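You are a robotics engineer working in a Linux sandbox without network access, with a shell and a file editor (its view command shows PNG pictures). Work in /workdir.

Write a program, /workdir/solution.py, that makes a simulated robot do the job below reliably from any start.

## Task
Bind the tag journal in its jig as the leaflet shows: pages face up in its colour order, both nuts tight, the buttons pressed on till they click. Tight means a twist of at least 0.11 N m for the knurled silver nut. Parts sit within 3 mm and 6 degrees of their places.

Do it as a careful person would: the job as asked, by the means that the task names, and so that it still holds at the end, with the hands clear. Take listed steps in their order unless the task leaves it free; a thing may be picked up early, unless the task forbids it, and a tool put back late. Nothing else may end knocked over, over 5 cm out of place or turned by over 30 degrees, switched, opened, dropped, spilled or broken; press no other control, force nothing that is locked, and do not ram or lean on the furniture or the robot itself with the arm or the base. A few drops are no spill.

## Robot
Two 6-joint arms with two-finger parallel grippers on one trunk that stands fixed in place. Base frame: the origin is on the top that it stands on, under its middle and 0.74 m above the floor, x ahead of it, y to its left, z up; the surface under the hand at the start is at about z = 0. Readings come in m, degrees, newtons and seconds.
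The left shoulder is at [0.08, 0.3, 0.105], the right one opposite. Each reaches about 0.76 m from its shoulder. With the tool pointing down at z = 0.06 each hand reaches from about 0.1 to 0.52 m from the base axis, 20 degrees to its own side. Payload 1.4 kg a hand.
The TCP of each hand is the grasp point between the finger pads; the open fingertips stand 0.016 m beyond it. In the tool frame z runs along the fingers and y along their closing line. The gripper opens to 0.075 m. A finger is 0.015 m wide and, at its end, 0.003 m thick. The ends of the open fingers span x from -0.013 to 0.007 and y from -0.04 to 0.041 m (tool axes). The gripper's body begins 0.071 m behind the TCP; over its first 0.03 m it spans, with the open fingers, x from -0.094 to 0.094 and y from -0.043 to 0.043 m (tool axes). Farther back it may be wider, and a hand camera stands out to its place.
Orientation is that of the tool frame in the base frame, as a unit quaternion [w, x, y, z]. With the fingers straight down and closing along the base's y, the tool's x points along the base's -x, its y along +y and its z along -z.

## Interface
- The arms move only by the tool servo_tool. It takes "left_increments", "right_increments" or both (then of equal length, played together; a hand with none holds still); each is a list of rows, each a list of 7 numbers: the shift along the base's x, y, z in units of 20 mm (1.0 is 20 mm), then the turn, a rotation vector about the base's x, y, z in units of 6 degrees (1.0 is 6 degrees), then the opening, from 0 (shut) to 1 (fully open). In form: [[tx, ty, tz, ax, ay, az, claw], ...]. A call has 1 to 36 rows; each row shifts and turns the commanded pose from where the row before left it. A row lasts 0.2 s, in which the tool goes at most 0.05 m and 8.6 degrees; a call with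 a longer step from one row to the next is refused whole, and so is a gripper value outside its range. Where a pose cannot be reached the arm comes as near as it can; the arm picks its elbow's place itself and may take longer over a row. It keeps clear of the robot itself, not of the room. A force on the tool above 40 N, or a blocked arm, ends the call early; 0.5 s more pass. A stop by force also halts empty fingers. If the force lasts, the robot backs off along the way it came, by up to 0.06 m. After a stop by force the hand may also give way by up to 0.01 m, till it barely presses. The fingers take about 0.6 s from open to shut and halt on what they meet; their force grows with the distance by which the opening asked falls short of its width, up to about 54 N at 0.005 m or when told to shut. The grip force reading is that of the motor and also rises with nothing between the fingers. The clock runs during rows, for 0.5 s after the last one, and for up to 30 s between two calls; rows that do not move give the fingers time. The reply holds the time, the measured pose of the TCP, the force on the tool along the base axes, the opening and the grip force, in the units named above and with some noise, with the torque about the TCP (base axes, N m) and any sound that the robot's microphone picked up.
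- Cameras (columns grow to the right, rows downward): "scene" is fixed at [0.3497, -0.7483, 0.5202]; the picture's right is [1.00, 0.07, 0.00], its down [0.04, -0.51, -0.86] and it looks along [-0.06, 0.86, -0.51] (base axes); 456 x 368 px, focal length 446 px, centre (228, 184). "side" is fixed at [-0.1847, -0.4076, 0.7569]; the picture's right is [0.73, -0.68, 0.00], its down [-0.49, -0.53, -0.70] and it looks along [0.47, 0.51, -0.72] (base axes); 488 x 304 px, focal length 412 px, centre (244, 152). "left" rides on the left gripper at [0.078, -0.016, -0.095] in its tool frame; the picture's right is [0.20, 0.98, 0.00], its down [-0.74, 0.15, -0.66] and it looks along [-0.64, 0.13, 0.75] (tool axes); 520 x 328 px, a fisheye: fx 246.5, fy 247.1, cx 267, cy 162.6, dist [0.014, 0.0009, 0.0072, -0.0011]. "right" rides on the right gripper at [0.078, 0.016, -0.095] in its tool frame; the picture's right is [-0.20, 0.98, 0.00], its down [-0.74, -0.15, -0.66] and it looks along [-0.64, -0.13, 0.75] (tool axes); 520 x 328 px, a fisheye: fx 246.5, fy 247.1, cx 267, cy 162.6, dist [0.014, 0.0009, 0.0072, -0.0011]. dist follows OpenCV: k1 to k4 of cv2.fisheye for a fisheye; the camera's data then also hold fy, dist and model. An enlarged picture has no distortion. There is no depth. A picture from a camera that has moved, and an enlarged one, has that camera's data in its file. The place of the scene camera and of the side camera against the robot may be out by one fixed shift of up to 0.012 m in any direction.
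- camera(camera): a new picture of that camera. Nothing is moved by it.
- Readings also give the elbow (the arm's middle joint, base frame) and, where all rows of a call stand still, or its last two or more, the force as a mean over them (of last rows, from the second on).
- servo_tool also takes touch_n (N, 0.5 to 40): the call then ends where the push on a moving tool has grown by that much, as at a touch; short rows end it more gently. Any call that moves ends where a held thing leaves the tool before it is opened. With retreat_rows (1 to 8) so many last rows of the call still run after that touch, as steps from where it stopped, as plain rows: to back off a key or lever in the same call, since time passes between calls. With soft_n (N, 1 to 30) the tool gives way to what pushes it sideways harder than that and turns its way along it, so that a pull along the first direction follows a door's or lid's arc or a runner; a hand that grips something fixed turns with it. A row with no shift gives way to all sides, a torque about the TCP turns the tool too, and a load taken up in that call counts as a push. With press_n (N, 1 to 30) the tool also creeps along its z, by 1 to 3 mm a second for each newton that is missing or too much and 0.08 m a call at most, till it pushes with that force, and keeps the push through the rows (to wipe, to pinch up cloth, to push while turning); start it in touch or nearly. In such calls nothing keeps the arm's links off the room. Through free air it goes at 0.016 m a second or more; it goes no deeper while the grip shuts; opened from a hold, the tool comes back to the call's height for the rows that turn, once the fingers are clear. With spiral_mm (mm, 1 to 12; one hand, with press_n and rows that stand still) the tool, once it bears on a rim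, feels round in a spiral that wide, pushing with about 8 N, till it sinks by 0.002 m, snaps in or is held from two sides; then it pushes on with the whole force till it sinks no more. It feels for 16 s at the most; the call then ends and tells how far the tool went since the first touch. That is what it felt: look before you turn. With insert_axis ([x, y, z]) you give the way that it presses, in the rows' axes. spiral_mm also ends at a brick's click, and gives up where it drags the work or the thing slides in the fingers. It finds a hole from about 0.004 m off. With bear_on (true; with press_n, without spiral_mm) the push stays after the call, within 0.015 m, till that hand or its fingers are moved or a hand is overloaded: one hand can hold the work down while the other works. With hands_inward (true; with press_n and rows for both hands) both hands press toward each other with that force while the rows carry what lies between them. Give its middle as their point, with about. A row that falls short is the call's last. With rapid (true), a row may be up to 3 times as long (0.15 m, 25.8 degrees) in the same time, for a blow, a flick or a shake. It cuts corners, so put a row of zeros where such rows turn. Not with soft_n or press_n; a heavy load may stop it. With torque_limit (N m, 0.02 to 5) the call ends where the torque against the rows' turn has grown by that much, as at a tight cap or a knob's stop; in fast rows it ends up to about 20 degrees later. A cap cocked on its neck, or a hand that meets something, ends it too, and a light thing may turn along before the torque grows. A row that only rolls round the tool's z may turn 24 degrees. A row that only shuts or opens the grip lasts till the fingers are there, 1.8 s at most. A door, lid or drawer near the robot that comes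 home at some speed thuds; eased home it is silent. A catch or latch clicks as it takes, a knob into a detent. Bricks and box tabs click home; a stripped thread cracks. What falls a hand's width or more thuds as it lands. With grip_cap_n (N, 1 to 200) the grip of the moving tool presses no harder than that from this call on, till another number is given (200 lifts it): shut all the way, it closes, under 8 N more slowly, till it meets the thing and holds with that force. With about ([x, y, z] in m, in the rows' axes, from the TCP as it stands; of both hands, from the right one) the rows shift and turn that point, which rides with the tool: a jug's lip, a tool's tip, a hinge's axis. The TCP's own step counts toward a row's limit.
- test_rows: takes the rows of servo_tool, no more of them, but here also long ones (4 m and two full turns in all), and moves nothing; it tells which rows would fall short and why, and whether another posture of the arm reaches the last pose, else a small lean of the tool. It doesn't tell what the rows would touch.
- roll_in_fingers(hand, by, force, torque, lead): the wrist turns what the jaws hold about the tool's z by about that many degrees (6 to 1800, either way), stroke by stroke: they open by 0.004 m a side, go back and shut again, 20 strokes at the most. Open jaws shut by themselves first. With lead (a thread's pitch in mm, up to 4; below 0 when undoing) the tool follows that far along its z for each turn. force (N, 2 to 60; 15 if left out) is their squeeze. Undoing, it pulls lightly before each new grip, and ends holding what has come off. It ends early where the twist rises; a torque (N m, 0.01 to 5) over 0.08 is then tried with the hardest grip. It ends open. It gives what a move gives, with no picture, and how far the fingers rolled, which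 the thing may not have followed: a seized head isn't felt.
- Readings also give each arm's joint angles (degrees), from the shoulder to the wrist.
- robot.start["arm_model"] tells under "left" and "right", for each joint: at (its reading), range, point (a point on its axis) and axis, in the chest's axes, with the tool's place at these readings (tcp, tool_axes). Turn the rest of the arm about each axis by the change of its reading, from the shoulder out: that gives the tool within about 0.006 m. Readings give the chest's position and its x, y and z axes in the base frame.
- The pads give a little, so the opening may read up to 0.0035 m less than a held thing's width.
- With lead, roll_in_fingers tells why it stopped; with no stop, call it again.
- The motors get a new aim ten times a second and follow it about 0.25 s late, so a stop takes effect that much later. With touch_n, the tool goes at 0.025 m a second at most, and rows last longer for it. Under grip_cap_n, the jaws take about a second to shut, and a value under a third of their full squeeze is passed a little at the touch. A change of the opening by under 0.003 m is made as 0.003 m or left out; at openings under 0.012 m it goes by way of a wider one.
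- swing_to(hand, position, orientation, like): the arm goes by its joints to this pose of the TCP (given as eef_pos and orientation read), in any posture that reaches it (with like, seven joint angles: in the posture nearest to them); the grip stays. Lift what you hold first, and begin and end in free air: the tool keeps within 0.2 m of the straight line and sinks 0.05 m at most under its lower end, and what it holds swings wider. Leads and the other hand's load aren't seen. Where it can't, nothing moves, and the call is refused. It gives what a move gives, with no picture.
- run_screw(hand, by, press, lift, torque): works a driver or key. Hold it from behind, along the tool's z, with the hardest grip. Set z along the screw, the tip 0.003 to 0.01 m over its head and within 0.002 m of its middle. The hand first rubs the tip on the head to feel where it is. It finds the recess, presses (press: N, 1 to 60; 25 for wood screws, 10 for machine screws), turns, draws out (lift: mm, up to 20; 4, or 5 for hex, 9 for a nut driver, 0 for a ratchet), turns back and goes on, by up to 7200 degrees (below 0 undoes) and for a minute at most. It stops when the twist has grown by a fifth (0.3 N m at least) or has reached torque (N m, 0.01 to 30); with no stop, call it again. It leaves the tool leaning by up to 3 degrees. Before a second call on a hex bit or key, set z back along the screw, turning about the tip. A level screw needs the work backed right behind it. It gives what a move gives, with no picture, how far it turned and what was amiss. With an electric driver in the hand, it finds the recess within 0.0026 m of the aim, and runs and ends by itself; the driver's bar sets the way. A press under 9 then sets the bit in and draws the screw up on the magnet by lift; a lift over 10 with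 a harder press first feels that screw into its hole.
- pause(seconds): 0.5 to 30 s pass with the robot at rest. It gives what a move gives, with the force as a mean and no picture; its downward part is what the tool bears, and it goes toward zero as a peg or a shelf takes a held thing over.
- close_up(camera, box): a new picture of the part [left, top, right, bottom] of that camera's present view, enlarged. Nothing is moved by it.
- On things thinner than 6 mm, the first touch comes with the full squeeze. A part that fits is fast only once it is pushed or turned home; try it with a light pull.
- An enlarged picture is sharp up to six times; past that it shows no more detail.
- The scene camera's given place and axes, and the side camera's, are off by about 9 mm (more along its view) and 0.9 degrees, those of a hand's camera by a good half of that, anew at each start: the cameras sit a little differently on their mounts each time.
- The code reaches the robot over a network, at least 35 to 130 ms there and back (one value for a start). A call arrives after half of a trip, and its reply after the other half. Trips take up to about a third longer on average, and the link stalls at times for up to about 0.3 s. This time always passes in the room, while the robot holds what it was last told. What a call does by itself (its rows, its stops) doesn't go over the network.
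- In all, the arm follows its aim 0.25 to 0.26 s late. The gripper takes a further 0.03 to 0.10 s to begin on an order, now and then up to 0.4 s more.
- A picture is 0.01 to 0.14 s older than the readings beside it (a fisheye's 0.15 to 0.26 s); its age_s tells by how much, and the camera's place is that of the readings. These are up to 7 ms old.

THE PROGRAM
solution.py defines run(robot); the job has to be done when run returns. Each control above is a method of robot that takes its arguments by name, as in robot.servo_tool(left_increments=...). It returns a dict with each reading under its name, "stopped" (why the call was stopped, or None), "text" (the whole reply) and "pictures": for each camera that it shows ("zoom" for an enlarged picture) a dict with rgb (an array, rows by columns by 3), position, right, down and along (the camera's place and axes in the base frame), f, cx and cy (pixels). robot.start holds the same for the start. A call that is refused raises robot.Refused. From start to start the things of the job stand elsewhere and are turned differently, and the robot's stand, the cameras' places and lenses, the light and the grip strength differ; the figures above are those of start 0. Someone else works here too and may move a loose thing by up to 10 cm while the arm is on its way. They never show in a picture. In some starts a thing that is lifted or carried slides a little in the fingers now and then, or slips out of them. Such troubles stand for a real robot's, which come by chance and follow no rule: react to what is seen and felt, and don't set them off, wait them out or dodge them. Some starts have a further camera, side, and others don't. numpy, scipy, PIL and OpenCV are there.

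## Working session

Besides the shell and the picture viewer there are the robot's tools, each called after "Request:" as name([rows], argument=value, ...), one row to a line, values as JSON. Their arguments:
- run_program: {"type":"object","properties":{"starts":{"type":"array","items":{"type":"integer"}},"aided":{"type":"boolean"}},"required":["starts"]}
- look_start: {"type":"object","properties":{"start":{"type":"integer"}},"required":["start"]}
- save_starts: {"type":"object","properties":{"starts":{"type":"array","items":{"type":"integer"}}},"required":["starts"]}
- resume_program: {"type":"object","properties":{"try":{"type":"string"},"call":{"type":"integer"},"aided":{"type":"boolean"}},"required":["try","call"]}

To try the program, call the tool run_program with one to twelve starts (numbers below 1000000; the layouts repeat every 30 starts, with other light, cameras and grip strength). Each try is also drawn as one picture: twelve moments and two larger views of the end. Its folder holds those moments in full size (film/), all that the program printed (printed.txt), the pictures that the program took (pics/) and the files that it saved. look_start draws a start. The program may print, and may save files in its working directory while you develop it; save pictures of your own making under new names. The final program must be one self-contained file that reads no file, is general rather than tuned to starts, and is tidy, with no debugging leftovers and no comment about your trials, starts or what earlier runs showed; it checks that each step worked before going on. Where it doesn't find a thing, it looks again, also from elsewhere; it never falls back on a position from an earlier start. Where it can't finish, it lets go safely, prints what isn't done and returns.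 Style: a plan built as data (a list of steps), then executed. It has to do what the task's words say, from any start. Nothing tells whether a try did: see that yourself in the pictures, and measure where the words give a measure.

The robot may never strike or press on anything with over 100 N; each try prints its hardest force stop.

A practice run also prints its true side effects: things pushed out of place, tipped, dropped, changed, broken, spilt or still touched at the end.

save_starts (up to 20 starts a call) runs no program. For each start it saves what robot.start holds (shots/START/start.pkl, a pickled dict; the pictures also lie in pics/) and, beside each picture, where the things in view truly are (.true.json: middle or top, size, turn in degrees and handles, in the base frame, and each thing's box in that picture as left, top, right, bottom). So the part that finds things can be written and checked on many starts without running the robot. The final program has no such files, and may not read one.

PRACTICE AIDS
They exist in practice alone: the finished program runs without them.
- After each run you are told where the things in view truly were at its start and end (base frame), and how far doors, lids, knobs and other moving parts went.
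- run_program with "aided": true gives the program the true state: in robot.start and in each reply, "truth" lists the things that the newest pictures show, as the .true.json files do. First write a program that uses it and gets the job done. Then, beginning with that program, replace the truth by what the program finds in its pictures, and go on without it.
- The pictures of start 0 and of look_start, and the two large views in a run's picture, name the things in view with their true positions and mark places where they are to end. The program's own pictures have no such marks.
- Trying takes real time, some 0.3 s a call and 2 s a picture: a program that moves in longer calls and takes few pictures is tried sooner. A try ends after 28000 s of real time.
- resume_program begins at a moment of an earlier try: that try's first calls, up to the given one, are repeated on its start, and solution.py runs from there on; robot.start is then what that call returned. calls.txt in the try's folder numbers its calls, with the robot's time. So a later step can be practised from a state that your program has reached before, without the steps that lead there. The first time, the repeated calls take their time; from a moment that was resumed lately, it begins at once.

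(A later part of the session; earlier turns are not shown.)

```bash
cd /workdir; cat build.sh; cat rs.py | head -60; ls src; cat src/[i-z]*.py | head -150; cat runs/047_start303/pics/570_zoom.json
```

```text
#!/bin/bash
# usage: build.sh tail.py
cat src/[a-h]_*.py src/dev_rec.py src/dev_hooks.py "$@" > solution.py
python -c "import ast;ast.parse(open('solution.py').read())"
# dev: from rs import *; b=load('runs/031_start171',52)
import sys,pickle,zlib,base64,re,glob,os,numpy as np
exec(''.join(open(f).read() for f in sorted(glob.glob('/workdir/src/[a-h]_*.py'))))
import io
class _Un(pickle.Unpickler):
    def persistent_load(self, p): return None
    def find_class(self, m, n): return globals()[n] if isinstance(globals().get(n), type) and globals()[n].__module__ == __name__ else super().find_class(m, n)
def load(d, call):
    S=pickle.load(open(d+'/states.pkl','rb'))
    b=_Un(io.BytesIO(zlib.decompress(S[call][1]))).load()
    for t in b.bench.things:
        t.shape = FRAME if t.name == 'jig' else t.kind.shape; t.__dict__.setdefault('votes', Counter({t.name: 1.5}))
    b.posts.shape, b.stud.shape = POSTS, STUD
    for a in b.bench.arms: a.body, a.balls = body_shape(a.sense), hand_balls(a.sense)
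    return b
def states(d):
    return {c:t for c,(t,_) in pickle.load(open(d+'/states.pkl','rb')).items()}
np.set_printoptions(suppress=True, linewidth=200, precision=1, floatmode='fixed')
a_core.py
b_shapes.py
c_vision.py
d_belief.py
dev_hooks.py
dev_rec.py
e_arm.py
f_bench.py
g_reach.py
h_job.py
state.py
test_pop.py
test_small.py
test_survey.py

STATE_CALL = 803
STATE_STEP = 21
STATE_END = 99
STATE = b'eJy0fPVXlsHWNiEiCCgiSCglKKKCIAbIDIoYiKK0BRJSirSS0ql0d4eICEjHDI10dyNdUgIi9XHkPX5/wZkfWM9a937uNdfe+7nmmj17sNnnP0awN9zIhQ3f6r7QVzHWgn5u+0W1dV+qG/r5+p2x9Xvvx+VGoqquq6blp0XgRiL699O/J/tV1XW01TX+82i/6N7Hf8/I1fTeqRhqq+iqqfu50em+faNvxvNCTc9QnefNWx1jbRVDQxUzPzeKF4bqanq6RsaGb9WMd7/sRvLX0s+NVPflnomvnwSBo99NQlU/Zz9pPy4JQoliiWInPy0aN5KXxmb66v/5EpHGVT9Xl73nxG6Ewn6SkpL3dnbH3z8SBMZ+qq6iBDb7CI6ET7jlTNKJGNRXc5oYhuF61wF/4oYUzCnxvuu1oBdkL+Ljpme0hDYm2SQnBLPg5uMVpTDCDlQXnKzBeroQXTC3kFzr7wUmm9d+HPdeAG7zdKS/a0bADfJbFSQyw+D/HErg/9Q+9Iq2MuxnUupL3fKCjxzJBhkE9aEUvc0Vrc438L924i5Cmn1efTBZ271/57QJfnamlDTOWB8LhZIQdb62wLyqBk+1bc1ge9CmoWHwIZGBVRd3FVM5KFCuYV7+1g7yGQ8nGWU+xjvfuP5Urr/CD80Pl3CSWeMXZTpq+eJp0Fj4XBsD0ySeCY9/m1rQiE+06Z9N6miDF0vpHVNOl+MoTf4PJw964Nrsphif+jqoFOzn/YtxCX0P553KU+8Gp4wc2Z/ZjYIMPN6leXoRhH7Ue/9DfT9UU3/b63a/Ff0XR2jbnwfKC9ZQ0mCgT0olBu6/fd7Re7sU25lmLPMzFP7Dy7aHF4e//YsXajkS3w/JTMB6U8SrU05JsHfiJz/JZ4QJdR/yj52YxPTFsweVZKJgMRwSjaIJgirvn8SR1adhtuskUj1ixjiIadsta9EPfw0t2oWtiAn+x4O11VknZLoMOvd1VcQHDGG3V0rZTR9U8VmiV7965s3g0wuzq+J/nGH5QMbmN/pNTLFSf8+UrBy6BveeCooYwvF0Ir/knVQx6a2clw4/zKBbhWDSWtgH+Iz1+LPoE5t4U8C4m2y1DG7cH+WiCh3CZG4iskcfqWLFq96eSs5mMLx0lFCoxg2aUvtlq9Ns4oBogfZB4nL4SWuMV9l/CB/9pk+wfkcVMw40n2/wMINSr8j95H65Q9/itFBNgk0s0xCQGrNUBj/fk5w4sfv+H+1PGcp231+5lu72eMcUvvRLm65i9oDPq+WSXKk2cYKHBW/IgXJ4wW+jiidyCCudvUb+yVoVe8YTSusEmEGvneCQjeUP8G68tVUwwyaGlu+qk/aVw7kRSHCDbxBn/b74UU/7JWa3JkxaSbKD9qV27arFH2DSuynpxqOb+IJy574a8nJ4uWt/eWfwEGYmstd+pauKd6JvUxBGmcKC8ojcGEMPyESX+3L82CYemkygvOBaBi3M+DPFfIcw+9pr4L+iit3USFxqd+0nN/8Y5fI7wugvFc+Uf29gy5OCOsHHymFw6Y/WzbAhzHXPm5DKSBVravk8Mk80hx+DSjgTiVzhSuDIVO5uvKTNW0gED5fDSz0yLZfDh/AGXwnZpoEqnkuNrUnZMYffHIRCeyZdoN8LDtuDhzdxjRpm39opg3fSO54QRw7jxneF+hNu2liij0u6SdcBXklbIbz92gNeY79eeJd5E99Aryn0dv3DJ34Ybey+f+1kEgmhiSo2wYV6TfpmULVdj21Exw32b5+qJt+dz1sJI5c/jOUwICvKj3TXPmKu+qe3gyouZO/pGrhqDn0aU+Z841xh2AWr3NTd/FldZSKX+FUGPxj/nNDctaeOiCK9kKCKF0Sc0EawBQyiyU+k93KFBJXOsiy78zmi0adnOFEGnRL9Ii+EDOEDxqJThp9VMc1r9+pnMxbQudhU7JCRK5TgOu4az7KJ+Ze4ytjfd+MTuPP4V4FBPCr06kpUry82EL5zj5k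+CXoLfXggHvsVCk+GThq4buDCgZ0jQ5TlMDrp8Dznbv4IGnU2P3NUxWcUnwla3jeHI3eaNEaEP0BvNY9VzV28FRb7iWP1OnHjA3LeJ4wT2Eo6RHqu1hauSME5PsYCOGNOeQFyBGDOze6116EbmOQX7Uv65TI4PnTX3S1oCOtZPycnDVDF2UTDwn+czOHtw4t5fk9cYL9V2ZX1Xf/AnT3edyXcLBrRHINDhs3PUGgHrnhMSDukmott8zi/zP0MxPmnZr+OFWnA8YDVGN+qDuDjOBXioLQCrn27+b03fx2MdeXL99sVA1a582YVApPIrFeo4e1GxT8+TFw6Wjc+FYXLpS5/VKZNht16RHTFInZQIvvS3ISL8T8+PJnjZ0CV44u9mkZOUv2whXPhv0YNfdLgTG/oSfcXybj3DrWakmc1jhrhvlEyegEapKv1bu13gvq0PBaJ7qTw4HiTDkWLL/zGzss2R2mLJZZD0l2p4rDy599nH1tYQbFX2WR8hvL494OcdlW6WHzg7FcG5k4NqBivWuiY7QFTNod/yExZ4vsh/ol/DjnhrOvJ583p00Dbzj3KD3StoDNc+7eN2GcQN3l3W8ixBy34qze+tmhFRAN2RzhDnf7hbd7upuKjkYYtwkZOojXc8Kr0Z5f30hpYWfAX61CM2z+8kkV/8cKJgb948Qfundt6JXaYRbokuuS9Nzx08zZrgbALvjuV2tjdowU9nuWFMjY/hcmXzEjrJB/DwU9a2n1XHODtNL6We5JmME3E/sfW2H1YtS9VDT6R/Z/zv0XNtHHgtBeUseEqDD+nj4+Pcd8JYFGAiYTpZWfTYuHs0sf6X+W28FVk/PdQ40CooaMXe4/LCwqsUrVVTeljoFY61HtWAX5HIp5Hk2OhhcvkVcHit9A9bKVFcMMHthqwejCd9YJFJkob57n08E7D/pBfy/KQthnwFc/HQs/eVyndH5VhrvfdzQg7X3j9g71MKPSCkpdPjmhV6+BwzUXb65PyMF/OPu3wdiwc7pejkQ2+is/y/1p6LucDTxrTA9ErXjDwnWPqBSld/EHldMLRTXnYbHC7KGv3/T7iYm21TNLwN1NX1Ltn3rAhhHGaitkLvu2cf0bCb4BfarOfOUyhAJdlLDzPdMfCN29Y2Z7JG0NRD9qD86k+MOjI71XqPB9obBsdep/fEhcNNt/aqDwDvUwoRoR5k2Bf0Vp5kqM/5DJ7LzaSEwL56ziMRkK9II/Iveyun7q4uWNhJvuHPHR4+3J+8nMs1GgiVmWONoaMjCSXGIkDYEZDYZ28rBcUkRW/Jk5jgoH/faeqlwpQCxQA8ZxY+Cqv6hRVkxnM8JtlELKOgSe5RoiEJb2gxctuzfw5Q7zJ7B5Od1UBtrZPqP9xjYWFA5Kb7BdsoKF64TWu1iD4JIRD6NdnT7hPA0BrAmPMvNYryHVMAR5ztor77BQLLX8ZjNU5WEGvF0qepP7esPvbM8I+QR84bfHrYDXfW/yYIns1hVMeGpBm3DgZEw+jdL9OXBbxhu5pHM06YQFQWuqyX9GuP9nVMpe8u/Uwic6x4Y11eUiXc4e/bzEWCnxMj2ZufQ3jUngp9SV94M/DQfSvmLwg2a0rnKofDLDuySgLcXIF+K3b+zG5dyzcL63AdmDcDP6xpln+RuoDi95LDBwW9IbX9bvbteotMX9rt1PxUXnIV+ncfdMjDo65tpkvnHKEBGshhdzB/vBmb78uQbY3fM+6rMtyzRxTP/keIgjkYV1h/6kGtzi42VhkHkTtCq1YY1xML3nD8p4d/0eMHpDWQd3jVKcFrjWLPzpZ+Q4XEd6SYJeNgpd7jksdgGHYcUeXss7MG85lXD++tOUJk69Pkp/NNsB8b/PYjlErQH4698NFKBaW2kAzrRQTSP1zZM6u1wcejZwfykvzgt/feBE6uljgo+dwvmWrFE41UeQC1NGw5cnl/NTKIGyYmXfJp90DOodX7XNO9oZXbvmyiUboY3b7R5QfWRXgvetnv8YWxEIXBpAxFGsH1RrIUj80BUAL3T29n/V/vC/4y0K3SWG/yNV4jezcd2lQTPHDu072REir09s6b2wAzxne2Vg93YmMP+cb99NSw/WphftXMC18Z8iYfaKDDG5lZdi5ktBAB8rr9myPO//p/1wdjvx30f5w4ghBA3vlCL5t+9NNiK8Z6so2Jvb8LvnHU5RxrveiLCIxTeSXgc2n7zA16b3f7Qzp+DhHlf/lpnC40EOQ4tpWDOnPcWcW7M+EzykMUw4fsMWKqwlajS/IoPAtbldF6lRsu1CjMVmsAh8c7nOSDTeDU4YRRbT8ani/zvtp5sfp0E45e+Dto0ToSpR2T640Ep/h+pJ+MNQR2gVX9169qAJ51JJuUxa74x/WV8y1DTFKPpRSwfW1Hzm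HC9Hmi7ShSzOEL3Q3ooCBSl7ikkshMGoTreY84f2P/7+qRj7RzXqM5w8KLA1u6OMpWpXHx757w8hPR6Tlmj78wzv2+S9e2Jn6Fy/sYDatzD5gBX+Gsip/emsPf0Y3srD9cIbLkpI2lzbT4NR8ZIDVZQ2s9Xv5o/iQMlZTvNjATWwK68je1GjB3fh0Crunu6hAVUm2s4HXjv/P+d/lmkXep0B/fP9jY7Gg6GeY3jLHedbLHMbczom6qeIDzca/2qSwe8Pffnms8mql0CDE7UT9CX/c2NYoTJmVBBcE3jSGyZjD+DH28NAhH3iEOY+J87k3dHpK+iKRpBRKGDl+Y7jhj9O+U9a/nEmCDqXCNCEs5vCg+ENieTZfGMraezNpl3eEIu2+Se4rhev32jo/GvjjCM6i8dblJJi3HHih67Q5TJIylOmz9oXKTioFJ/28YTRjzULV9xKoUn45lPKZP868QfeIYS0JMqmcCZHeMoPyBwojnxr7Qg8nXTueBG/YyU5e6xpUAkep7ITJGPzx2qLeHE1zEqy+lcL8XN4clnF0hSgP+sCbmiTnOju84cr9A7fFeUphYbiQeWyYH26fOr6lTpAESbe22Kb97KEVlmMoC3KBwrmedvFlXpBAWgLqz5ZArsW6gU1lf/y9b3DzmPhnmGxiyMTrag7LVRvem5z0getEBg/ShP2g2rPp0zSKpZCT85TBrIo/PpCUQnbs5GcYVLKo1v7GHPLOk6ZSnvOBnNX9iypfPWF996l+qt4ySPzzWII8qz/OWGpPVi1NgkjQz7XqgTmsXBySmaz0gXN5X8La5bxhxumfnGIGJdAjPKI13skPp7+s5tD/lAR1Y4t/ziubw6ihGyTG8T7wtvfULHuMN1RUeTJ4iLIU8kstLJj2+uHwiyHdYnrJUHKG6xZFznuYea7GveuUB/SfFFbVpfSB/h0/b0hGlkJufakwzYv+OOxuq1hTQxJcAW67kdrNH/Za1n1jPvAY5TSReq03ZGFLqJ07WQqN/YKO/Djpj0/quG87fk6CLcX5Z0UlzeFajz1NbIIPfOVJQpi4mz+5HvP272lL4bcrNvTaLwIwSHW4LUOYDAto4fpIrQX8k8irbMPtBROdaA8l8/jA9Dv9ueWeZZB0I8Rl35kA7HHEVjd1Mhlqf1I/1phjAYdcIh/faXKHzmTDOS7JfrBa622JvWYpdD8SUVR9JAL6VywdLjBPgtnkrark8pqw88K7Hc07+jBLkHugrIMIz1xvFH3uUAoXPbrOhf/xw51K7ftjM5IgpUiUJdOuP48rPA0QK/CBP1aWJD5lesPJYlqCIydK4WznkFl6bAgk0iX1PXPwG1RJtJkg7nuAj7baiAe9UIanMuKFIoet4OJ8a/kcbRnMwr4Xh9/7Y0qL9vnHup+h0twd9uFQc3hStZWZg9cH+gbbZoWxecMZ0q/H2nf9L0m7V+eRerKn9y/E7vG+J8NUOnfzMFR0utBXKWQLhX9ENLbcDMC5aEuD9sYIuNXW8fm8IhmMlItScwG/QHYAYWUOByumc/ORPk42jlzi6ksfPqn9x//pz+Y8hnZ1PhQzEOutwvjF18M7svHxcFi5Vn0ztOAfT7VVgPGx9yZQi4fLfFvbFOc9Yuny+Z6Bv6R/Hbuv4wG/vuoqaWSPh9cDU4uEVJuQ+N2N+NU/Mrjo3Senw1k6WORsZ6rUSiJUTiFSepLlh9f+wJnM8+H4i8SD5+TN5vh3NkkI2aw3bn8fuZjMYIMFzX2/kIh5wJuLFZkurko4uH2La5PaFGswEj+huPwY5oxmUvoyuSBaH01lBsoGdLFaiEluIgHxF7xIINzoBmosgYkp6uXouv7YtFRz1j+8oLmKpcnsMQ6tmZG+t6EEA9jv0pWI3cLzp104M3bz+792WjV/8eLIC3/xwpTEeNalNAvst35sOOK3OTa8l/Hy7rAJvikxvm0T74kblzqYGBllYYDB7WVjPS34crm03W7LAJtvyRVd776LR8bHT2WMO+MRL+6UO4NK/3P+X2fPGlF3loPia9wvZ9dtsXr4rFb/XS3Y7CxVs57lBXWcOvRefAmG1yPTKHT2ReFcUceQidonu/r30Vycly1OETjBDim04BJHLLj22AtGH7r++q1TEGRt3q4zVYjBltThYUoECrCvX4DsjIctrrzBtmo0oQlFwvNyXGS8IM1qahMNdxBssdVSyGmIxpffrF/QJpaHsgkfemee22KhZ53ZFc2aMGTp6u8rG55QP1nt5unHQVD19dl3x/VicEx/aAnviiwUpwsUEqa1xbM9pQZ3ajXhNImqqOsxLyjEwvuh1TsQknnmmSekxGIv7hipn7qP4eZtjl88mrZYalueLnFbE2oK3rRMEvWC9v7TFkHaQdDnVZjhr3sxeIZyoOd+jh6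8YVqW+GnGDqdWZ9rfb1aBNOnGF5/p+cO8N/l5Hd9i4EYtfeKidCS+Xmy97ef6GN46e7CVm8oef1w52RH5WxNubDa5u655wes/Ds5GGwTBD1yPok4vhOJFvX2RB2wVYaWKZ6HhmB2+SmieQLapCYf6RVh5krygUqyjLVVgILxMPJ5S5euGewgWLVsvKUO7K4+2YrftsLdWEdeJa1rwBtc5MeMCL7gTpbyQ6RMMCylUBlbEo3BXWLZZ3y9ZyKceKWN92Ra/OEirwHdLCwZrlOjqXPCCB38tQZ6VILj9vl5851s0dtry+q7ipQ8F/A/2JOo7YI0e0dcWg0rQcnVy9EC/DxTvoc5OFomFlc2dja7zkZjaQYLrUpsCVKvl8n/62hY/rCvNS9jShJatPzusd/3JfPL+4YdPg+Dcg0JffdkYzJyX0O/QrAgfSo8Ys2TY4or3CSn1x7Vg9owDY6OEFxQ7+a3fgzwYnu93iPRgicVEj9dfbAapw2PTATU/G+xw4CTZ83fmWtCU+Oy5JkMveEE3+HNVXAQs8CqgHOOIwYMNa1clx9RhABc7z8BJByx9dnpx/00taD218WZb3hOSV54fefYjEnLP6J7uaYzH2aHO4msSzrin5YvJn0atXR1x2n3hvDru/0hIN0VtB3cQeWpWjC6UlVFbP3shCrfdLBLwefMUUqUkLz8MscUMmYxF09Ra8FLH1Z5Lu/uyhSbKN5IpQVC7SyfTjjsGP5EU6Lsv4opVxP3tGMZssHUO/czLYnnMnTUQL99oD1u6SyZdZKwhb40uiXhcFJ5cDW5l/vkS2jBYBlwvssW9Sx+3Onfj1fX68UvlL16wvdOJ6pNGCGRL8lGXNY/EEa179f1XmXt1HqC6p/cHrPd4P8Xx5X6/E+kw1tErj9FADd8bK/lhfbgcMZ6mVNdWosTNYTubAt6kOHn2wiclUhI42nexKlPxEC4McTnQWP7/9f9Cmd6q5bAiHCCYeaRU64ifB3DxC+iF4FiW95Uy2Yn/eEozbuNc/4Am/rlWcrh++zHu0vCmeNzsgV1nU88RrHvgg6RWD5roAmHID1JdMyN+/OZXTbV5xkUYuP75iNczVUz4fNDcKsEFW4QMZcnyOsHNhh0Np1V//LbpdfvFvGDsKpkWHpFmBNU5ZPu+b8jgx3f/mGZNWGJCqvcaat/fQA1p00caUhKwInaEK+GKEaZi9UgwUggFRDb2c7+PhyFY36FM15WHLp7R2mm/3oy+itSa8lXloh0ZsW9L7b7/9H8PsUKH7gU2SDFCkrUZIoM3o2cbItUNcEk3N2MC4P+HVyf9L164+esvXqg+VNSkyCKGu3uXMt34H+MsuQvJruGmUOWa1L3ARmPorZdm7uEzBHZqZqtKXCGuGHlbcfD7LfiWxWoflc1DyN6Yp9+xdRefyH/63JWC/n/O/4czAkMoQ+RhWJOBduCcDWSwEfldryoIwf0gRj+WQEg+9qlQu8sYDxrPKrxf9IAGJhEakVLSkJj2UtNEszUkOX9xsClUEIbHzarPCAbCBW75ne5v7/BV2zEhKTI< truncated 342564 characters >c2J/9E+Drn+j+raGrYNP9G5mlJGP/hvGy9m8YL2v/hvGy9m9kFWUZ+zeMl7V/w3hZ+zeMl7V/w3hZ+zcyi07G/g3jZe3fMF7W/g3jZe3fMF7W/g3jZe3fyCqwMvZvGC9r/4bxsvZvZNapjP0bxsvav2G8rP0bxsvav5HxR8b+DeNl7d8wXtb+DeNl7d8wXtb+DeNl7d8wXtb+DeNl7d8wXtb+jeR/Gfs3jJe1f8N4Wfs3jJe1f8N4Wfs3jJe1fyP1j4z9G8lfMvZvGC9r/0blrwb3bxgva/9G5e8G928YL2v/hvGy9m/Ef2Ts36j6rcH9G4l/Gfs3jJe1f8N4Wfs3jJe1f8N4Wfs3jJe1f8N4afu3lWV9hzRLDifHGzZ/QFT/BCXlrV0eDqKyDO+9TZwtnkHCrV4B8WoWLHyu1p8rMgvCgGG6/gGLZeLf3zPrrqLCxOd02RCtfDMU6G+osdxpLl5FMAGt/oFWA2HiDdtPDdOdHwLWugg91feKV2FHq2jAMu36VtEQCEZ42Vmd3hoExts2U9yhL55B04lbvQSi1diYeN3V8dmqywOB9pQ4F0u5tQQfyK0iApW4VUSYeIzD5yFvvaDVR9B52PGH5Mb3QWaESbWKjkAQgPSG9YjxSG/QB61GwsLrIbthOzJWcWHiLZDfYD8i/otW37nC+RETvxH5LfZjahUWeKfeVVgEgny5v4+UZk3KwHFUN36E8Ostj9LXA5IyWPgg7vqQdf1rKI5Y+Enc/cMb1P03Qvd/HMcR40+X0z9k6b/+VawEAhQ3kGV/HEcs/DjO/6Am5X/5yP86ojhi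4cdz/g/1KP/Hq++g1QSZ+CkcDrLir0W9q/iQ+Ic88c/E63N6g2HU+BOI9FaK9MjCZ3N2g4bU+JeI7KaL7MjCo7iBU6nx94xUq1iR8R9upsb/+3XHfyYexQ28/TOOzDIw/vvPuDmB3nZj7+KArx+A4gjjL6O45bs+ihuog+KIzLxE40YjnvtHcQNR/oFU/iFxxMIbI/t7ozgiMxXRuFmuXb/9UdzAsSiOMF4Vjdv5PP6H4gbiOCJv4Um1ihXJPxDlH0jlHxJHLDzKPxDHEZV/QGee+A9HesNxROY/cXoD63jGHyNkNxxHGI/iBuzlGf9Q3QJxHFH5R1zHMP7S6o7/kBr/wQ+e8b/y8A+fBSen4PwDqfwDmofGG45eeYCZf3bUzX8S13/Kk/8moHHjBnX/KG7AEZ78S+V/SOUfwJf/V6Fx05iyP4obsIyn/hiBxu2xlP8VIv9rxVP/UPUXy/+Z+Ekob02k4i8I4RR56j9ctwEq/nHdxld/GqG8vYYaf1ZKtYojyT/AmBr/kpDddHnqb1y3GVPj7znsNzz1P66bTlLjf2NQZ/xn4s9f0Vza9JW432no/Gl1ZbfeT+LWgniHjy1qAi1J/jufOWzf3UsvYJHSk5iAhSz7C8FmuSFJo8P8QM/Li5QarbIh+EuOn6K75VfCmZZa2+ZdOM2IfyEwFWy11lm7CnQPD3ZsuW06wUu7itjWqK3GCQO8wPsulrF/zBgjfqPCamLyve1Xga/Aa+g3Q/b83dyiwtd6H3yA/4KUpnChWP/7DK1eeqWXA/mffMVMfKyJaeRvA/1BvIah+5XOc8XjF3p+MplnFab8hDZNPTYFAHnPi1OeQ33xGxudm/T43PQ+iFtdk5I1lr0KUZzZHmeXPf4Sb15gjm81tX/sVWDkthSr6ZuvAWtWaUTEFYh3MchG9r/LY/8HXcfpTAjzBiX5ocpF+Z4Ef1FK+8t1cJve+tNyUCK/af6jbR4EP09K+0/d76bjmuABhhUPn5e304Xghcj+/jz293t7rKSD80rwZ2SwisWIBeL3B6S0f2naKlXFW6vB0+TR9/Ie2AHa/kY89k8e4NfogaE/ONLHZYKWl7h+xfaP4bH/viNnO7x/5CnxJg3Nx8J7aWqu3q+9HASNfpA4YdeaBtvfpM/RAKseS8GJ56HPS+L9JezvzGP/Cq2836d1tQcjfVtGPm28psH2955/S7GFqx1IckysyDu1SsL+fjz2f1k1TXeOwBnoaptcjApY3mD7zzwrtOru6AZqcn/vP63Qo8H2v27rMenmIJH9mk983OR3cf90XUr7jwAjh9sn2QD6zSiaj4X3nd6pYMxAc5CS4nLw/vO1EvYv5LG/TeSJnXqe6vDRrN/KvZ4FSNjfjsf+G1t0u3t520w4t2pXjLfe2gbb3+1c17bTPs6FX/o9917T06/B9tf8qT8TGK3ufitHZVWD7f++qInXgI06wOikoeba+V4S9udbhS+npn35rVdzQNp7h1ejjvo22P6qvSd99u9gJ/GmG83H1F/nGf06znCEdPxDKeN/fvyhlg8v/wlPUvF/Tcrxf1ziihrlOSsgHf9zpLT/x9YrWqYe9YT7GPHPN/6f+1k/ucMpMsZ/mvIjd/UmS6DghmzxfzPr9o7r7vMhHf+3pbT/NkWNseoeHhJvLtJ8LPyVgLS/3dt6Qlnzf9XmUbk5Q32hrPnf0bjR4y9P1kBW/j/IY/8s+TWlBuv9oaz5f1/xPNVP+/0gK/83+8nHtv+r758/fX/tBWXN/ytmerQw6b0cypr/ufzlJfEmKs3Hwndwvfdwb7w33M2o//ns3/3cwNdf566Bv8tY/4dnRT2L6hcA+8hY/5etbPv6WX4ALJGx/r9hXtU1stIf+shY/2u+VJMf7LkaxjLqfz77Z+vEdVyT6gW/rvh1/c9n/+0o/uk3i2k+Fv4qin+bjQuUNX8Xv38nrf3fo/iPf7y/xfEBdlDW+I/32WaTsl38/qK0+R/H/5YZk+cbxYl3ARBKaX8c/5+8toWF3hS/8Szt+F+O4h+8udA3d5Vng+3vieL/7uF9y1Q1xM8fpM3/vVD+p98Up/lY+NUo/58FZ7PX+ojvX9rx3xnl/zkvbCbr+Hk02P46KP/PSbeqACc9G2z/byj/9zbI66Epv1rC/nzj/0WU/3VGt0081dW/wfY/j/K/47u97+4vE+PlpbR/Ecr/Q2/HdvQz8Guw/QfUrf8bbH8PVP8rqz+5ebyZt4T9+er/A6j+T74VYOqh5CVhf776PxbV/8m7fD7/qePTYPt7o/r/VJxXh7RLawi+WMr6fyqq/xelJB6YbhfQYPsXo/o/wnH0J7eTYvxXM+nq/wxU/8/SH6DWKdK/wfan+v8G2x/3/1DG+Mf9/1xG/Evb/8+VMf5x/9+XEf/S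9v+TZIx/3P/T8Y/tL23/P0zG+I9Fz//olTloPha+MXr+58LI/3zPf++h53/JMuZ/AXr+lyxj/tdDz//iZcz/Puj5X42M+f8Jev6nK2P+P4Ce/z2m8j/u/zbx2L+TvEVLjaMRzN8HMB+LrhIYr37LOwLsLB5l1rrTHMJX/KVTSN8pmfBa1I6pfhfrWYU8/JS2z8NwMOFxbGh0qXgdlzETPT5mtroBq+TmXr/ZmY3XSDR9uqQgDEzUPNJrYIp4FxGX1L5rK/UK4ImZDgGWNez7/+1U3mKzRaEgbmX64nNq4l1sBKO0CxaOfghVdG72aePJ3kVop4Xaaf2EYHBskKVVRYx4xSPDTXsGuhaXwCRB9lWfUNbvT0KgHT/j3hnfdeBRp142j+zWEr6LXtUjyp8+g9nVS0YGj2PvYhAcObvCQikAbDEZ8mevskDC19tkcYjZ9hdwXovtVR6x7PgbfdF9V5nJGtD+ass2B7sHEz6rOwNXPaspgy36JERnJ7F3oUp+bPciNNkbKHfYl+HTKJTwtRnbQV+hyWuY4m8zqXUpexeIKhV7wcjpy4Gl84GAooAwwqd3M+Xj0qQ38K5dUI8NLQrZ/p93UNXKxBVYrvjNyixRPI/voMW2pQaPKuBBa6+07Y/ymPjfs75uOxtiC5bubB5aNFccB2omNttG7q2EDlXFfdqXXmDXT7MdA5/20wJ/H6i2KUgR47dYP2/k+K0SPnLyqh5qFc/Ed1O918qiozlceOXlkj7RYrzVN4fy3Y8r4Ssrl1czzqSz649nKp9CVzjBPx2n7OynIsbLFy9PMzethA9DNj9dY32Vib97Y/BjXwU3+LJM49HZHmL9Oaivn73atALeb6vSw2j1bXb/bda16EHoSujRrtJ6zE2x/XP1ZuiefPoaXh95ZujgdUVM/OJRyyYtTVsN7/T8sGtu1xCCD7HfPLObSjl0mHsxq1179i4uY9w7vFBM94fjJsnZT1YJIvg0wdxNevdewqOGo78e+oM1f10I3IN33txhHAiP/zbqmFGqOO/N0Blj12dqKfyU4X7p1gf2LjReZfOjd8YFwU4LkuwECuL3/ko/pvZ66fwU9l78KHqZKzv/XNie2elGZAhc677y3pNh4tW2+3V0a/F0cjF0bdnN/GAE6/0BIehbfaBTJ40wuLuRttzYt+LVtz9lTdS8eP0eHDS39/LHeuxdAK4Ydlt32iEcPraOOxxsJd5FrEXAjpKWR/6GZusPaBXEsXcR+rI8Tc9gTARsfUqraSM5e4J/WWKqYbnnInSeKOh+y7ee5yc3FNvn74mAp3uMb3mqj3gXkqRL1+KvmKVA1eSDBdvf8uNjOTzhW8vhAR8ey9+Mk5/wPebkB3zyY/3d5/RH+Jpx+gN8+uuH7BfL2Y/wveHsB4by2C8b+Y8X5z+ErxfnP2AZj/+sRP7bhfNfwveS81/Qi8d/PVD8HOPih/BN4+IHfOaJn9EofgEXv4QvnYtfcIQnfl3R+HGbGz8IXzA3fgAnnvEjBI1fy7nxi/Dd4MYvcIVn/Hpcd/wkfGj8BE95xs/paPxeyo3fhE+OG79BKc/4bVg3fxA+lD9A55n154/yWXXyF+FD+Qts4clfiih/LuPyJ8F35/In0OXJn0dQ/rbg8jfBH+DyN0jlyd+VqH6w4uoHgtfn6geQz1M//IXql1Zc/ULw7bn6BezmqV80Uf2kytVPBD+Lq59Ac576aS2q37Zz9RvBq3P1G5jFU79NQPXjQ65+JPhsrn4EF3nqx3hUv6Zx9SvBG3H1K9jLU792RvVzIlc/E7wyVz8DZZ76eQCq3/W4+p3gPbj6HaTz1O+4f9Dh+geCH8f1D4Cvf2iF+pcwrn8h+Gtc/wKu8/Qv/9uF63+7cP1vF67/7cL1X+/CxVonkrX+yDtgopFqGw40tZybqK4VrytG0zH/Xp2ar2UnA0Ei+sb8NB3zj0R4fD7MT9Mx/8FWNTMXvx2sheXF/DQd84/gzgPp89N0zI/kg3sp+Wk6pR846tf6IXTMj+SDnLzaWpT+CZ2s34DOMxzJS9blo+iYPwnJieXF/DQd82sjvBCdD/PTdLKex9Yf63o662dgeck6jRSdvL+N7v8tdX6ajvn3IP0mUfLTdLK+BrLfBEo/NB3z0+9p4j/W+5vO1frqxj6hoLJq0Ohbbz3IcZqO+Yeb1pwYpBsAhqFvzE/TyfNhhMfnIxFN0TF/dMyM74G7BmnR8tJ0zF/BnQfS56fpmB/JB4dT8tN0Sj9Q+Gv9EDqZD4/er+DkBWQXLpqO+Reh87xB8mJ+mo75RyA5sbyYn6Zj/mqEX4jOh/lpOuan3xPB/Kz3R96h+6fPT9Mp/ZP7oPRP6OT9EmS/T5R+aDrxn3+/C9dfaq/njuqxnrlFEj7O2iKJcVwCz9oi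iXEc0OdnbZHEOC6BF/zy79/vwkVdX2KLJOr+JLZIYhxn6V9iiyTGcYn7Z22RxDgugf8Xu3D1FgbtrFELZ7oYPs5yMcZxCTzLxRjHAX1+losxjkvgWS5GEfyo43g0ZboYdX0JF6PuT8LFGMdZ+pdwMcZxiftnuRjjuARechcuFZl34dKtsSiaMf4VmO62dOy4gNPgUNDM4aqNn4A+hovKLo4pBsIbn/uOGnQONp2ZFjwusxKUexSH2K2fDXw2bzI71vYy3NbJYcC+ohLYevCUbwmRR+HekVPPpbq9Atnq6ll528W/yDFsLrELl6GC6ENy462FDdp4Kw2d/jj6TkffJ9D3SfR9Cn1Tm0cpLHV1c3eru2tUI6evxk7fDAS/2FPDoDPeUsNP1Gps/tjEZquhOdpgdhOMi639208pgv2T8NnDpwOaPZgOmt+Qtx+VF0nwduhV1PpfqROCa1vMU+4P1QNXz28b1MNCjL8q1ZIMQpBRUllUGtIbnAnspTa1qxj/p1RLGgjBiGmhJq01x8OE9PUmVYPE+KlSLQkgBEbCsZ/2PjGB3U3+OrktXIyX7pV6IUhxLO3we4oZPHzlo77ib2L9H5HqlXQhSEX4S+/35fU5J4HneaVbCIyR/Jau322jTKNo+XleiRYCbaS/gqatr409FEXrj+eVYiHIQfbLGOX97dm5KNp+PK/kCkEm8p+Ub3LlLYLE+CdSvdIq9t8lwrjjH5WjaP/leSVUCKj4AbLGD7o+kDV+DnH3D2SNH6R/IGv8IPsDWeMH+R+QNX6Q/wNZ4wfFH42XOn5Q/NPySx0/aPyh9Sd1/KDxj7af1PFzhRt/gazxg8Z/2n9540faR2JcMbWA5CmuvjcFNP2Lr3OGe9Q+YHhnuNrVcjvQcpnSm2tukYSfpmP+h/I1JhEf54CKCpOTA3duJPw0HfPvTIxo5j7TBGyaFKKv1lrMT9Mx//pF+3uO3dJEy2p02uXlmRsIP03H/Nu580D6/DQd8z/g5IS0/DSd0g9k6AfS+kF6hgz9Q4b+4ULDaI35C6Mkzo/pmP8xkjPkpomdYHw04afpmP8A0sOzlR1utbou5qfphP/nI7vuGdcSJqdXff8HP0XH/LuRHenz03TMX4T8hJafpmP+qcgPaf3QdEr/JM8w/B/Q/o/OA2j/x3Ta/5GcgPZ/TKf9/zmnB0D7P6bT/o/0DGj/x3Ta/+nz03Ta/2n5aTrDP2n9QFo/lJ/T+ocM/eM4kjg/ptP+j+IU0P6P6bT/R3HjAKD9H9Np/0fjDKD9H9Np/99EnZ+m0/5Py0/Taf+n9UPTMf//wSOxI17LU/WXeLKeV/iptPk+Im3ONMB6XrGsV5cfIX4hzOcVJ1qBWdWvfAFz13A5e8UeBZHM5xWKi2+cH5YQAljPK1a9vB50JCaa9bxCUDIiPtOs5wb6kRf6FpIhhpWKkaqZzyuo69PPK/zw9Zm7hte9f/p5Bbl/1vMKSv/08wqif9bzCsr+Es8rsP3/xSMxfArWIzEsAsvF8C2wXAyrgOViWIXMjemRCVguhk3IeiSGXYDhQrSL+TXUxajrSzwSw9dnuRh1/5Ib06P7Z7kYpX+JR2JY/ywXo+wv4WLY/nUeifUzEEytqKmpmaLNvT8gEHnb4GD3n8/K2tBEeykekr3+9v7bukhPkPmb+YTCmkoYKfgxK++MBTjo4jZnTosCkL/Zp/H9mkpwP85WW3uTJ/jQo3RLk4Ha4EvIlZ1+OufBLeOk0Bw3bRjX7quOfqoFMFHKOFW7u3qu+js14/wQxgAitrIUu6vHN+gB2Wl06jPoGy/wdRZ9Z6JvbIdaATw87MLlbZctcYsWqdh5pEga55Wia9uHN3F3WujiyJGdajerj6v9uFz7UVT7ISdSuHO72o8+tR9mtR8OtR/raz921n5cqv0orP0oq/34WvvRovZJoFrth0Xth6PCz2u5udu6LPh5LSkfzgnQwznnSSKJ2b1RK9wb+YkOcz1XLKnBuZ934yFNxxai6IDBT+y8Pbv74WVOkRLnp+kMfsDgJ+c/UDtotDopcX6azuAHDH5y/kWiMaejfLrE+Wk6gx8w+MU/69ZbmzTBcXkOxQcZ7fA31jsVR+T/Y+vK51f3W0juh3GcORpjet3zS/D7IbsxEiP//WG7/P96f86cXcE/R+VfDUfiEdbK7o5OK9eVIOSdemKBaIQ9/qk6YWi2Mew0yc3o7pI7oP3XA+vuikZM5XHbiyaK+Fp9Me48/N0fMGzv868mrfLB8t/XbU47rg6WWii3zzhlDJV3FTSrXXgLa1pQ7x83wq6Ldv5bof5EcHmHc6pBjA8oyawJviwSs2lhmLweNID9FI9DoV8RmB0xrPEV0WV3dHq29c5mH1BoYbW7WYcJ4NuDVP9quXzQuzJ51fYn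2nCEZUb24UcGcO2Q0I8/GizmP0a+xv9+5GuGRj6dc1yxsRSOqe1cdoYSN6HpWB6KDhj8gOIHjPMDxvkB4/yAPv8/hg1ZogqLTSmd/H90XfH86n7/+6iqe37JqMLy1d6mrVRRFZ001LtDez+QGrTNAorc9Wrn7Aq9LUfHn+1spPRuUS7IuZ/UXkQHAe56LrV8Za7b2s5U0wZbplrWvK+4BR5/tRlioKYNz/mk++/ocilz0lhlKENUfeWJKsf1Z0viTPyA0ZZ3TmdFYhp2jGjT49IQGP/UNGShdS5ounrv8QzRZVOcYlVXifjm7rO3ztM3BHn5us/9TlwH0cXRLZePNIS6p4WvzMcMhbp/Du79H4gZkdD36Y6/vMFIi0GZ10ViXjON3Kd7vwN4XqWqsW1ULnjo79tPRAdg4L63KSK+gxpZE8/s0AN/7X/WZ9/rDPBWcHTn4b/0oEbX2OepK9sDi0OeDv/BGNW5X2/3IZVewP6xRujftUa/X9R4kKIm2D/DfIPruDtgxZ4gWxEdrDLzCrUR8bVwqvqYeElUrN49tOfbvT1wyffvizvf14Y1RpqKkXkjgNb2idv+AzErMvc9/tTcF8zXFD6+KBLTO9U/dGozA+Dx3nTZMNMi0MxaLeaS6LIzvusHVYj4YqZ16/OwTXMI7m4pc5+QCE/6TJi1vrQJKHBfr6muZABeNtur9x8Yvc/AreuqdvkC07fPrXNEYu5Sy1sWmb4vU0f4fonFb7lgmNtI72zRZRe36e/3TsS3Lrgs+JKSMcgyftNvbKYVeBuTkBSgZAz9njm0qC58nBnfzUTtPxBzVVLs8C4BvsBg47OsWjH91Sx3D67uC47tfDvoi1wuiO/cNEpEB/ZqSvsGi/iCA1N3uPYeD5xu/rkqsEMaLJo53KbbmPGwXFA4XTmgL2g893PmfyBmQNNsGAO8wauowco3RGJCF5NhcsIhcPHG4bMeTMkFvlu7fM4VXdb9SUz8URGf4sMoJYXyUbDPVPsp3xJywMah56JDmo8Gu5e43n2ZNQTOtm6f8x/45sXxjSKjp3iBMfNMvtaG0OljtolrrpiD0futLQNjisDjnseb3RZd1kt744arel7gQqHmCtd5hsB8RKKO2o4HwCRLkPIgyRCqzPtY0v6oOdh7u/Gc7//3YibOdz1SbbsCPDfWHf9QJKZ72x3fnFboQX3rqA8JgXfA10uXIkR0EKfyfp213QpwrseIEQHbtWHnqCmfVfY/AN2KD4wdfk4bHEyd/q6pjR5c08G6z3+gzZHmLc1fNAoCBq2zVq0SidlfofeMgrIxwNDPIb+i6gZIL4os9xJdtlIufs5JEZ/AzK+zS4oBPKx0+WbhyQfgQMtsV70gAxBllxwWHzwW7Omj3vY/8M2cAy0+w1H+YM7Z7d+TRWL+Hnx5orXh2/GrvGYtHdU/F4Q16tlfRAc5pm3Czor4Rl3aYH6iiRGcca1gQMT8Q2BC1Ys7gxWMQMGtbm55Gz6Pf19koNFwMe3D5Re7urmLyjun9z6oz3Z6+7PTdtYRfdR24Qpu81093KOdBOEKM37+KyoaFYQKTs3CFRfY2y6wsee6ZBF306WLbV1c7JfV8jc1Rf+ug2i6ZKGbk+3SWv76FFTevpkgpdQRqM1WPiMU3ZjFh7mB7fougEWm5TfL5haB4sgLup5tK8DeN9/jplktgf0vXz3dsugOnDg4OPRz6l/wic2ECX+I/p+hUDyhPNwcbrldeHd12wqoOqBr74Jhu6RSkEG7dT+nNdU+7nDeLvoIl3dz91gQLZ694+zdRKSxf07dEdRTI2vgqTvaSrjenMcrCOvIymCzwa105wLfgD35c9rpE775+1P2PvEphLoRQ28u2shezbrjyBqwp78lUEXfmH597GqH+F2lMJf7ZuJXo+tiOTAdXRcu4ORg4pUszI5vbtNY69d6EMKmc9oN67s3UuvXaIHAh7s+ZF3fDumBhUf3DTtS94/uG2I9sPDoutCP0r99Xf0z8ei+IaeHNuQ+uftOyMB6YOG90PW9kR4w3RbpfQrP9Tuh+8d6wHR03+AGz/0Ho+uuQHJg+iTkd0t49N96zY8NxV26ZGA91D3KvxuAP9K7J3X9yej6jjz+1wHZvRN1/+i+wTUe/0f3DUIo/bug607iiT/a77m3E93oOGD+3kPHP8ZLF/9CQMc/xksX/0JAxz/GSxf/QkDHf93754t/IaDjn75+/fEvBHT8Y7x08U/0T+If46WLfyGg4x/jpYt/IaDjH+Oli38hoOOfsj9P/AsBHf8YL138CwEd/5T9eeJfCOj4x3jp4l8I6PjHeOniXwjo+Md46eJfCOjfc7kf1zyljv8W65QsMuWMgNzr2fkX3McDjJduNzgh+NFn4PnJOyaCm7cb2x+unkrw0u2m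JgSzY1o6tIvtBtYZBSie0jEleOl2IxMC08uRC/TGjYTqX31VvXcbE7x0u3kJwfLIjVs+rtODS6YdbnXo9GSCD5By6uGwY20P3cszgVkHB73oNHcQwWdIOfVwOMKf5vAQ46XbjUnkP0j+RZz8BC/dbkZCYIX09wenP4KXbjcgIXCuaz9I2Y936uF75D93OP8heOl2oxECFeS/jTj/JXjpdnOpd+phdzL1UI5dZ7PyL6uuZuVbVh3Nyq+supmVT1l1Mit/supiVr5k1cGs/Miqe1n5kFXnsvIfq65l5TtWHcvKb6y6lZXPWHUqK3+x6lJWvmLVoaz8xKo7Wfmo3t8ppJoWU+HW42tO63nMN8Xwcda0GMZxCTxrWgzjOKDPz5oWwzgugRf88o//TTGkaea0GOr6EtNiqPuTmBbDOM7Sv8S0GMZxiftnTYthHJfA//OnIu5NscYGginabYf9/JPyFTGs1F8bQ8I4/+d8v5z9Uvf1sNpnPvTsl3D5pQsX20dPAXu+V6VPTrgaLu/i4e5W+0woXMFh4TI39+if81HCm7jZz3d1WRD9cxKKh4fdwP8H7mi2bQ=='

# dev: the first press of each button is not carried out, and the button "pops" as it is let go
_restore0 = restore
def restore():
    b = _restore0()
    for arm in b.bench.arms: arm.latched = False
    return b
FAKE = {}
_slip0, _rel0 = Binder._slip_on, Binder._release
def _slip1(self, arm, pins, seat, tips):
    r = _slip0(self, arm, pins, seat, tips)
    if arm.held.name not in FAKE and not arm.latched: FAKE[arm.held.name] = True; arm.latched = True
    return r
def _rel1(self, arm):
    name = arm.held.name; _rel0(self, arm)
    if FAKE.get(name): FAKE[name] = False; arm.latched = False
Binder._slip_on, Binder._release = _slip1, _rel1

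def _small(robot):
    b = Binder(robot); B = b.bench
    def fetch(b, name, seat):
        arm = b._fetch(name, B.jig.pose @ pose(seat), 20 * MM); th = arm.held
        c, T = b.planner.placing(arm, th, inverse(th.local), B.jig.pose @ pose(seat), 16 * MM)
        say('FETCHED', name, c, round(slant(inverse(th.local))))
        b._put_down(arm, b.planner.rests(th))
        (th if th in B.things else b.scout.find(name)).fitted = True
    def tour(b):
        for arm, place in itertools.product(B.arms[::-1], FURTHER_LOOKS):
            B.make_way_for(arm)
            with suppress(Trouble): arm.travel(lookout(arm, *place))
            arm.open()
    for st in [PLAN[0]] + [Step('fetch ' + n, fetch, [n, s]) for n, s in (('nut', (0, .018, .044)), ('nut', (0, -.018, .044)), ('teal button', (-.056, 0, .037)), ('cream button', (-.093, 0, .037)))] + [Step('tour', tour), LAST_STEP]:
        if not b.achieves(st): print('FAILED', st.title); b.achieves(Step('free', Binder.free_hands))
def run(robot): dev_run(robot, _small)

def _survey_only(robot):
    b = Binder(robot); B = b.bench
    b.achieves(PLAN[0]); print('survey', len(robot.log), b.scout.missing())
    for name in b.scout.missing():
        try: _find(b.scout, name)
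        except Trouble as e: print(e)
        print('after find', len(robot.log), b.scout.missing()); break
    jig, pile, out = B.jig, 0, []
    T0 = robot.start['truth']; offs, used = {}, []  # AUDIT
    for t in B.things:
        if t.round or t.name == 'jig': continue
        key = TRUE.get(t.name, t.name.replace(' page', ' tag')); c = [u for u in T0 if key in u['name']]
        if c:
            u = min(c, key=lambda u: np.linalg.norm(u['centre'] - t.middle)); used.append(id(u))
            offs[t.name + str(len(offs))] = np.round((u['centre'] - t.middle) / MM).astype(int).tolist()
    print('off', {k: v for k, v in offs.items() if np.linalg.norm(v) > 14}, 'doubles', len(used) - len(set(used)))
    agree = []
    for arm in B.arms:
        place = jig.middle; foot = arm.chain.points[0]; span = (place - foot)[:2]
        b.scout._go(arm, pose((*(foot[:2] + unit(span) * min(np.linalg.norm(span) + .02, .44)), .12), hand_down(arm.easy_heading(place))))
        B.look(arm); agree.append(B.check(arm, jig))
    print('jig seen', agree, np.round(jig.middle / MM))
    def do(name, seat, lift):
        L = [t for t in B.named(name) if t.loose]
        if not L: return
        th = max(L, key=b.scout._urgency)
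        try:
            r = b.planner.way(th, seat, lift)
            if r.cost > 65 or r.rest is not None: out.append(f"{name}:{r.arm.side[0]}{r.cost:.0f}{'R' * (r.rest is not None)}")
        except Trouble as e: out.append('!! ' + str(e)); return
        th.local, th.fitted = raised(seat, -.003), True
    B.make_way_for = lambda arm: None
    for arm in B.arms: B.park(arm)
    for n in LAYERS: do(n, raised(jig.pose, pile + .003), .06 - pile); pile += PARTS[n].kind.height
    for y in (.018, -.018): do('nut', jig.pose @ pose((0, y, .044)), .02)
    for n in STUD_X: do(n, jig.pose @ pose((STUD_X[n] * MM, 0, .04)), .02)
    print(*out)
def run(robot): dev_run(robot, _survey_only)
{"position": [0.2915, -0.0029, 0.1889], "right": [0.8968, 0.4349, 0.0815], "down": [0.2976, -0.7293, 0.6162], "along": [0.3274, -0.5283, -0.7834], "f": 697.1, "cx": 180.6, "cy": 422.2, "age_s": 0.178}
```

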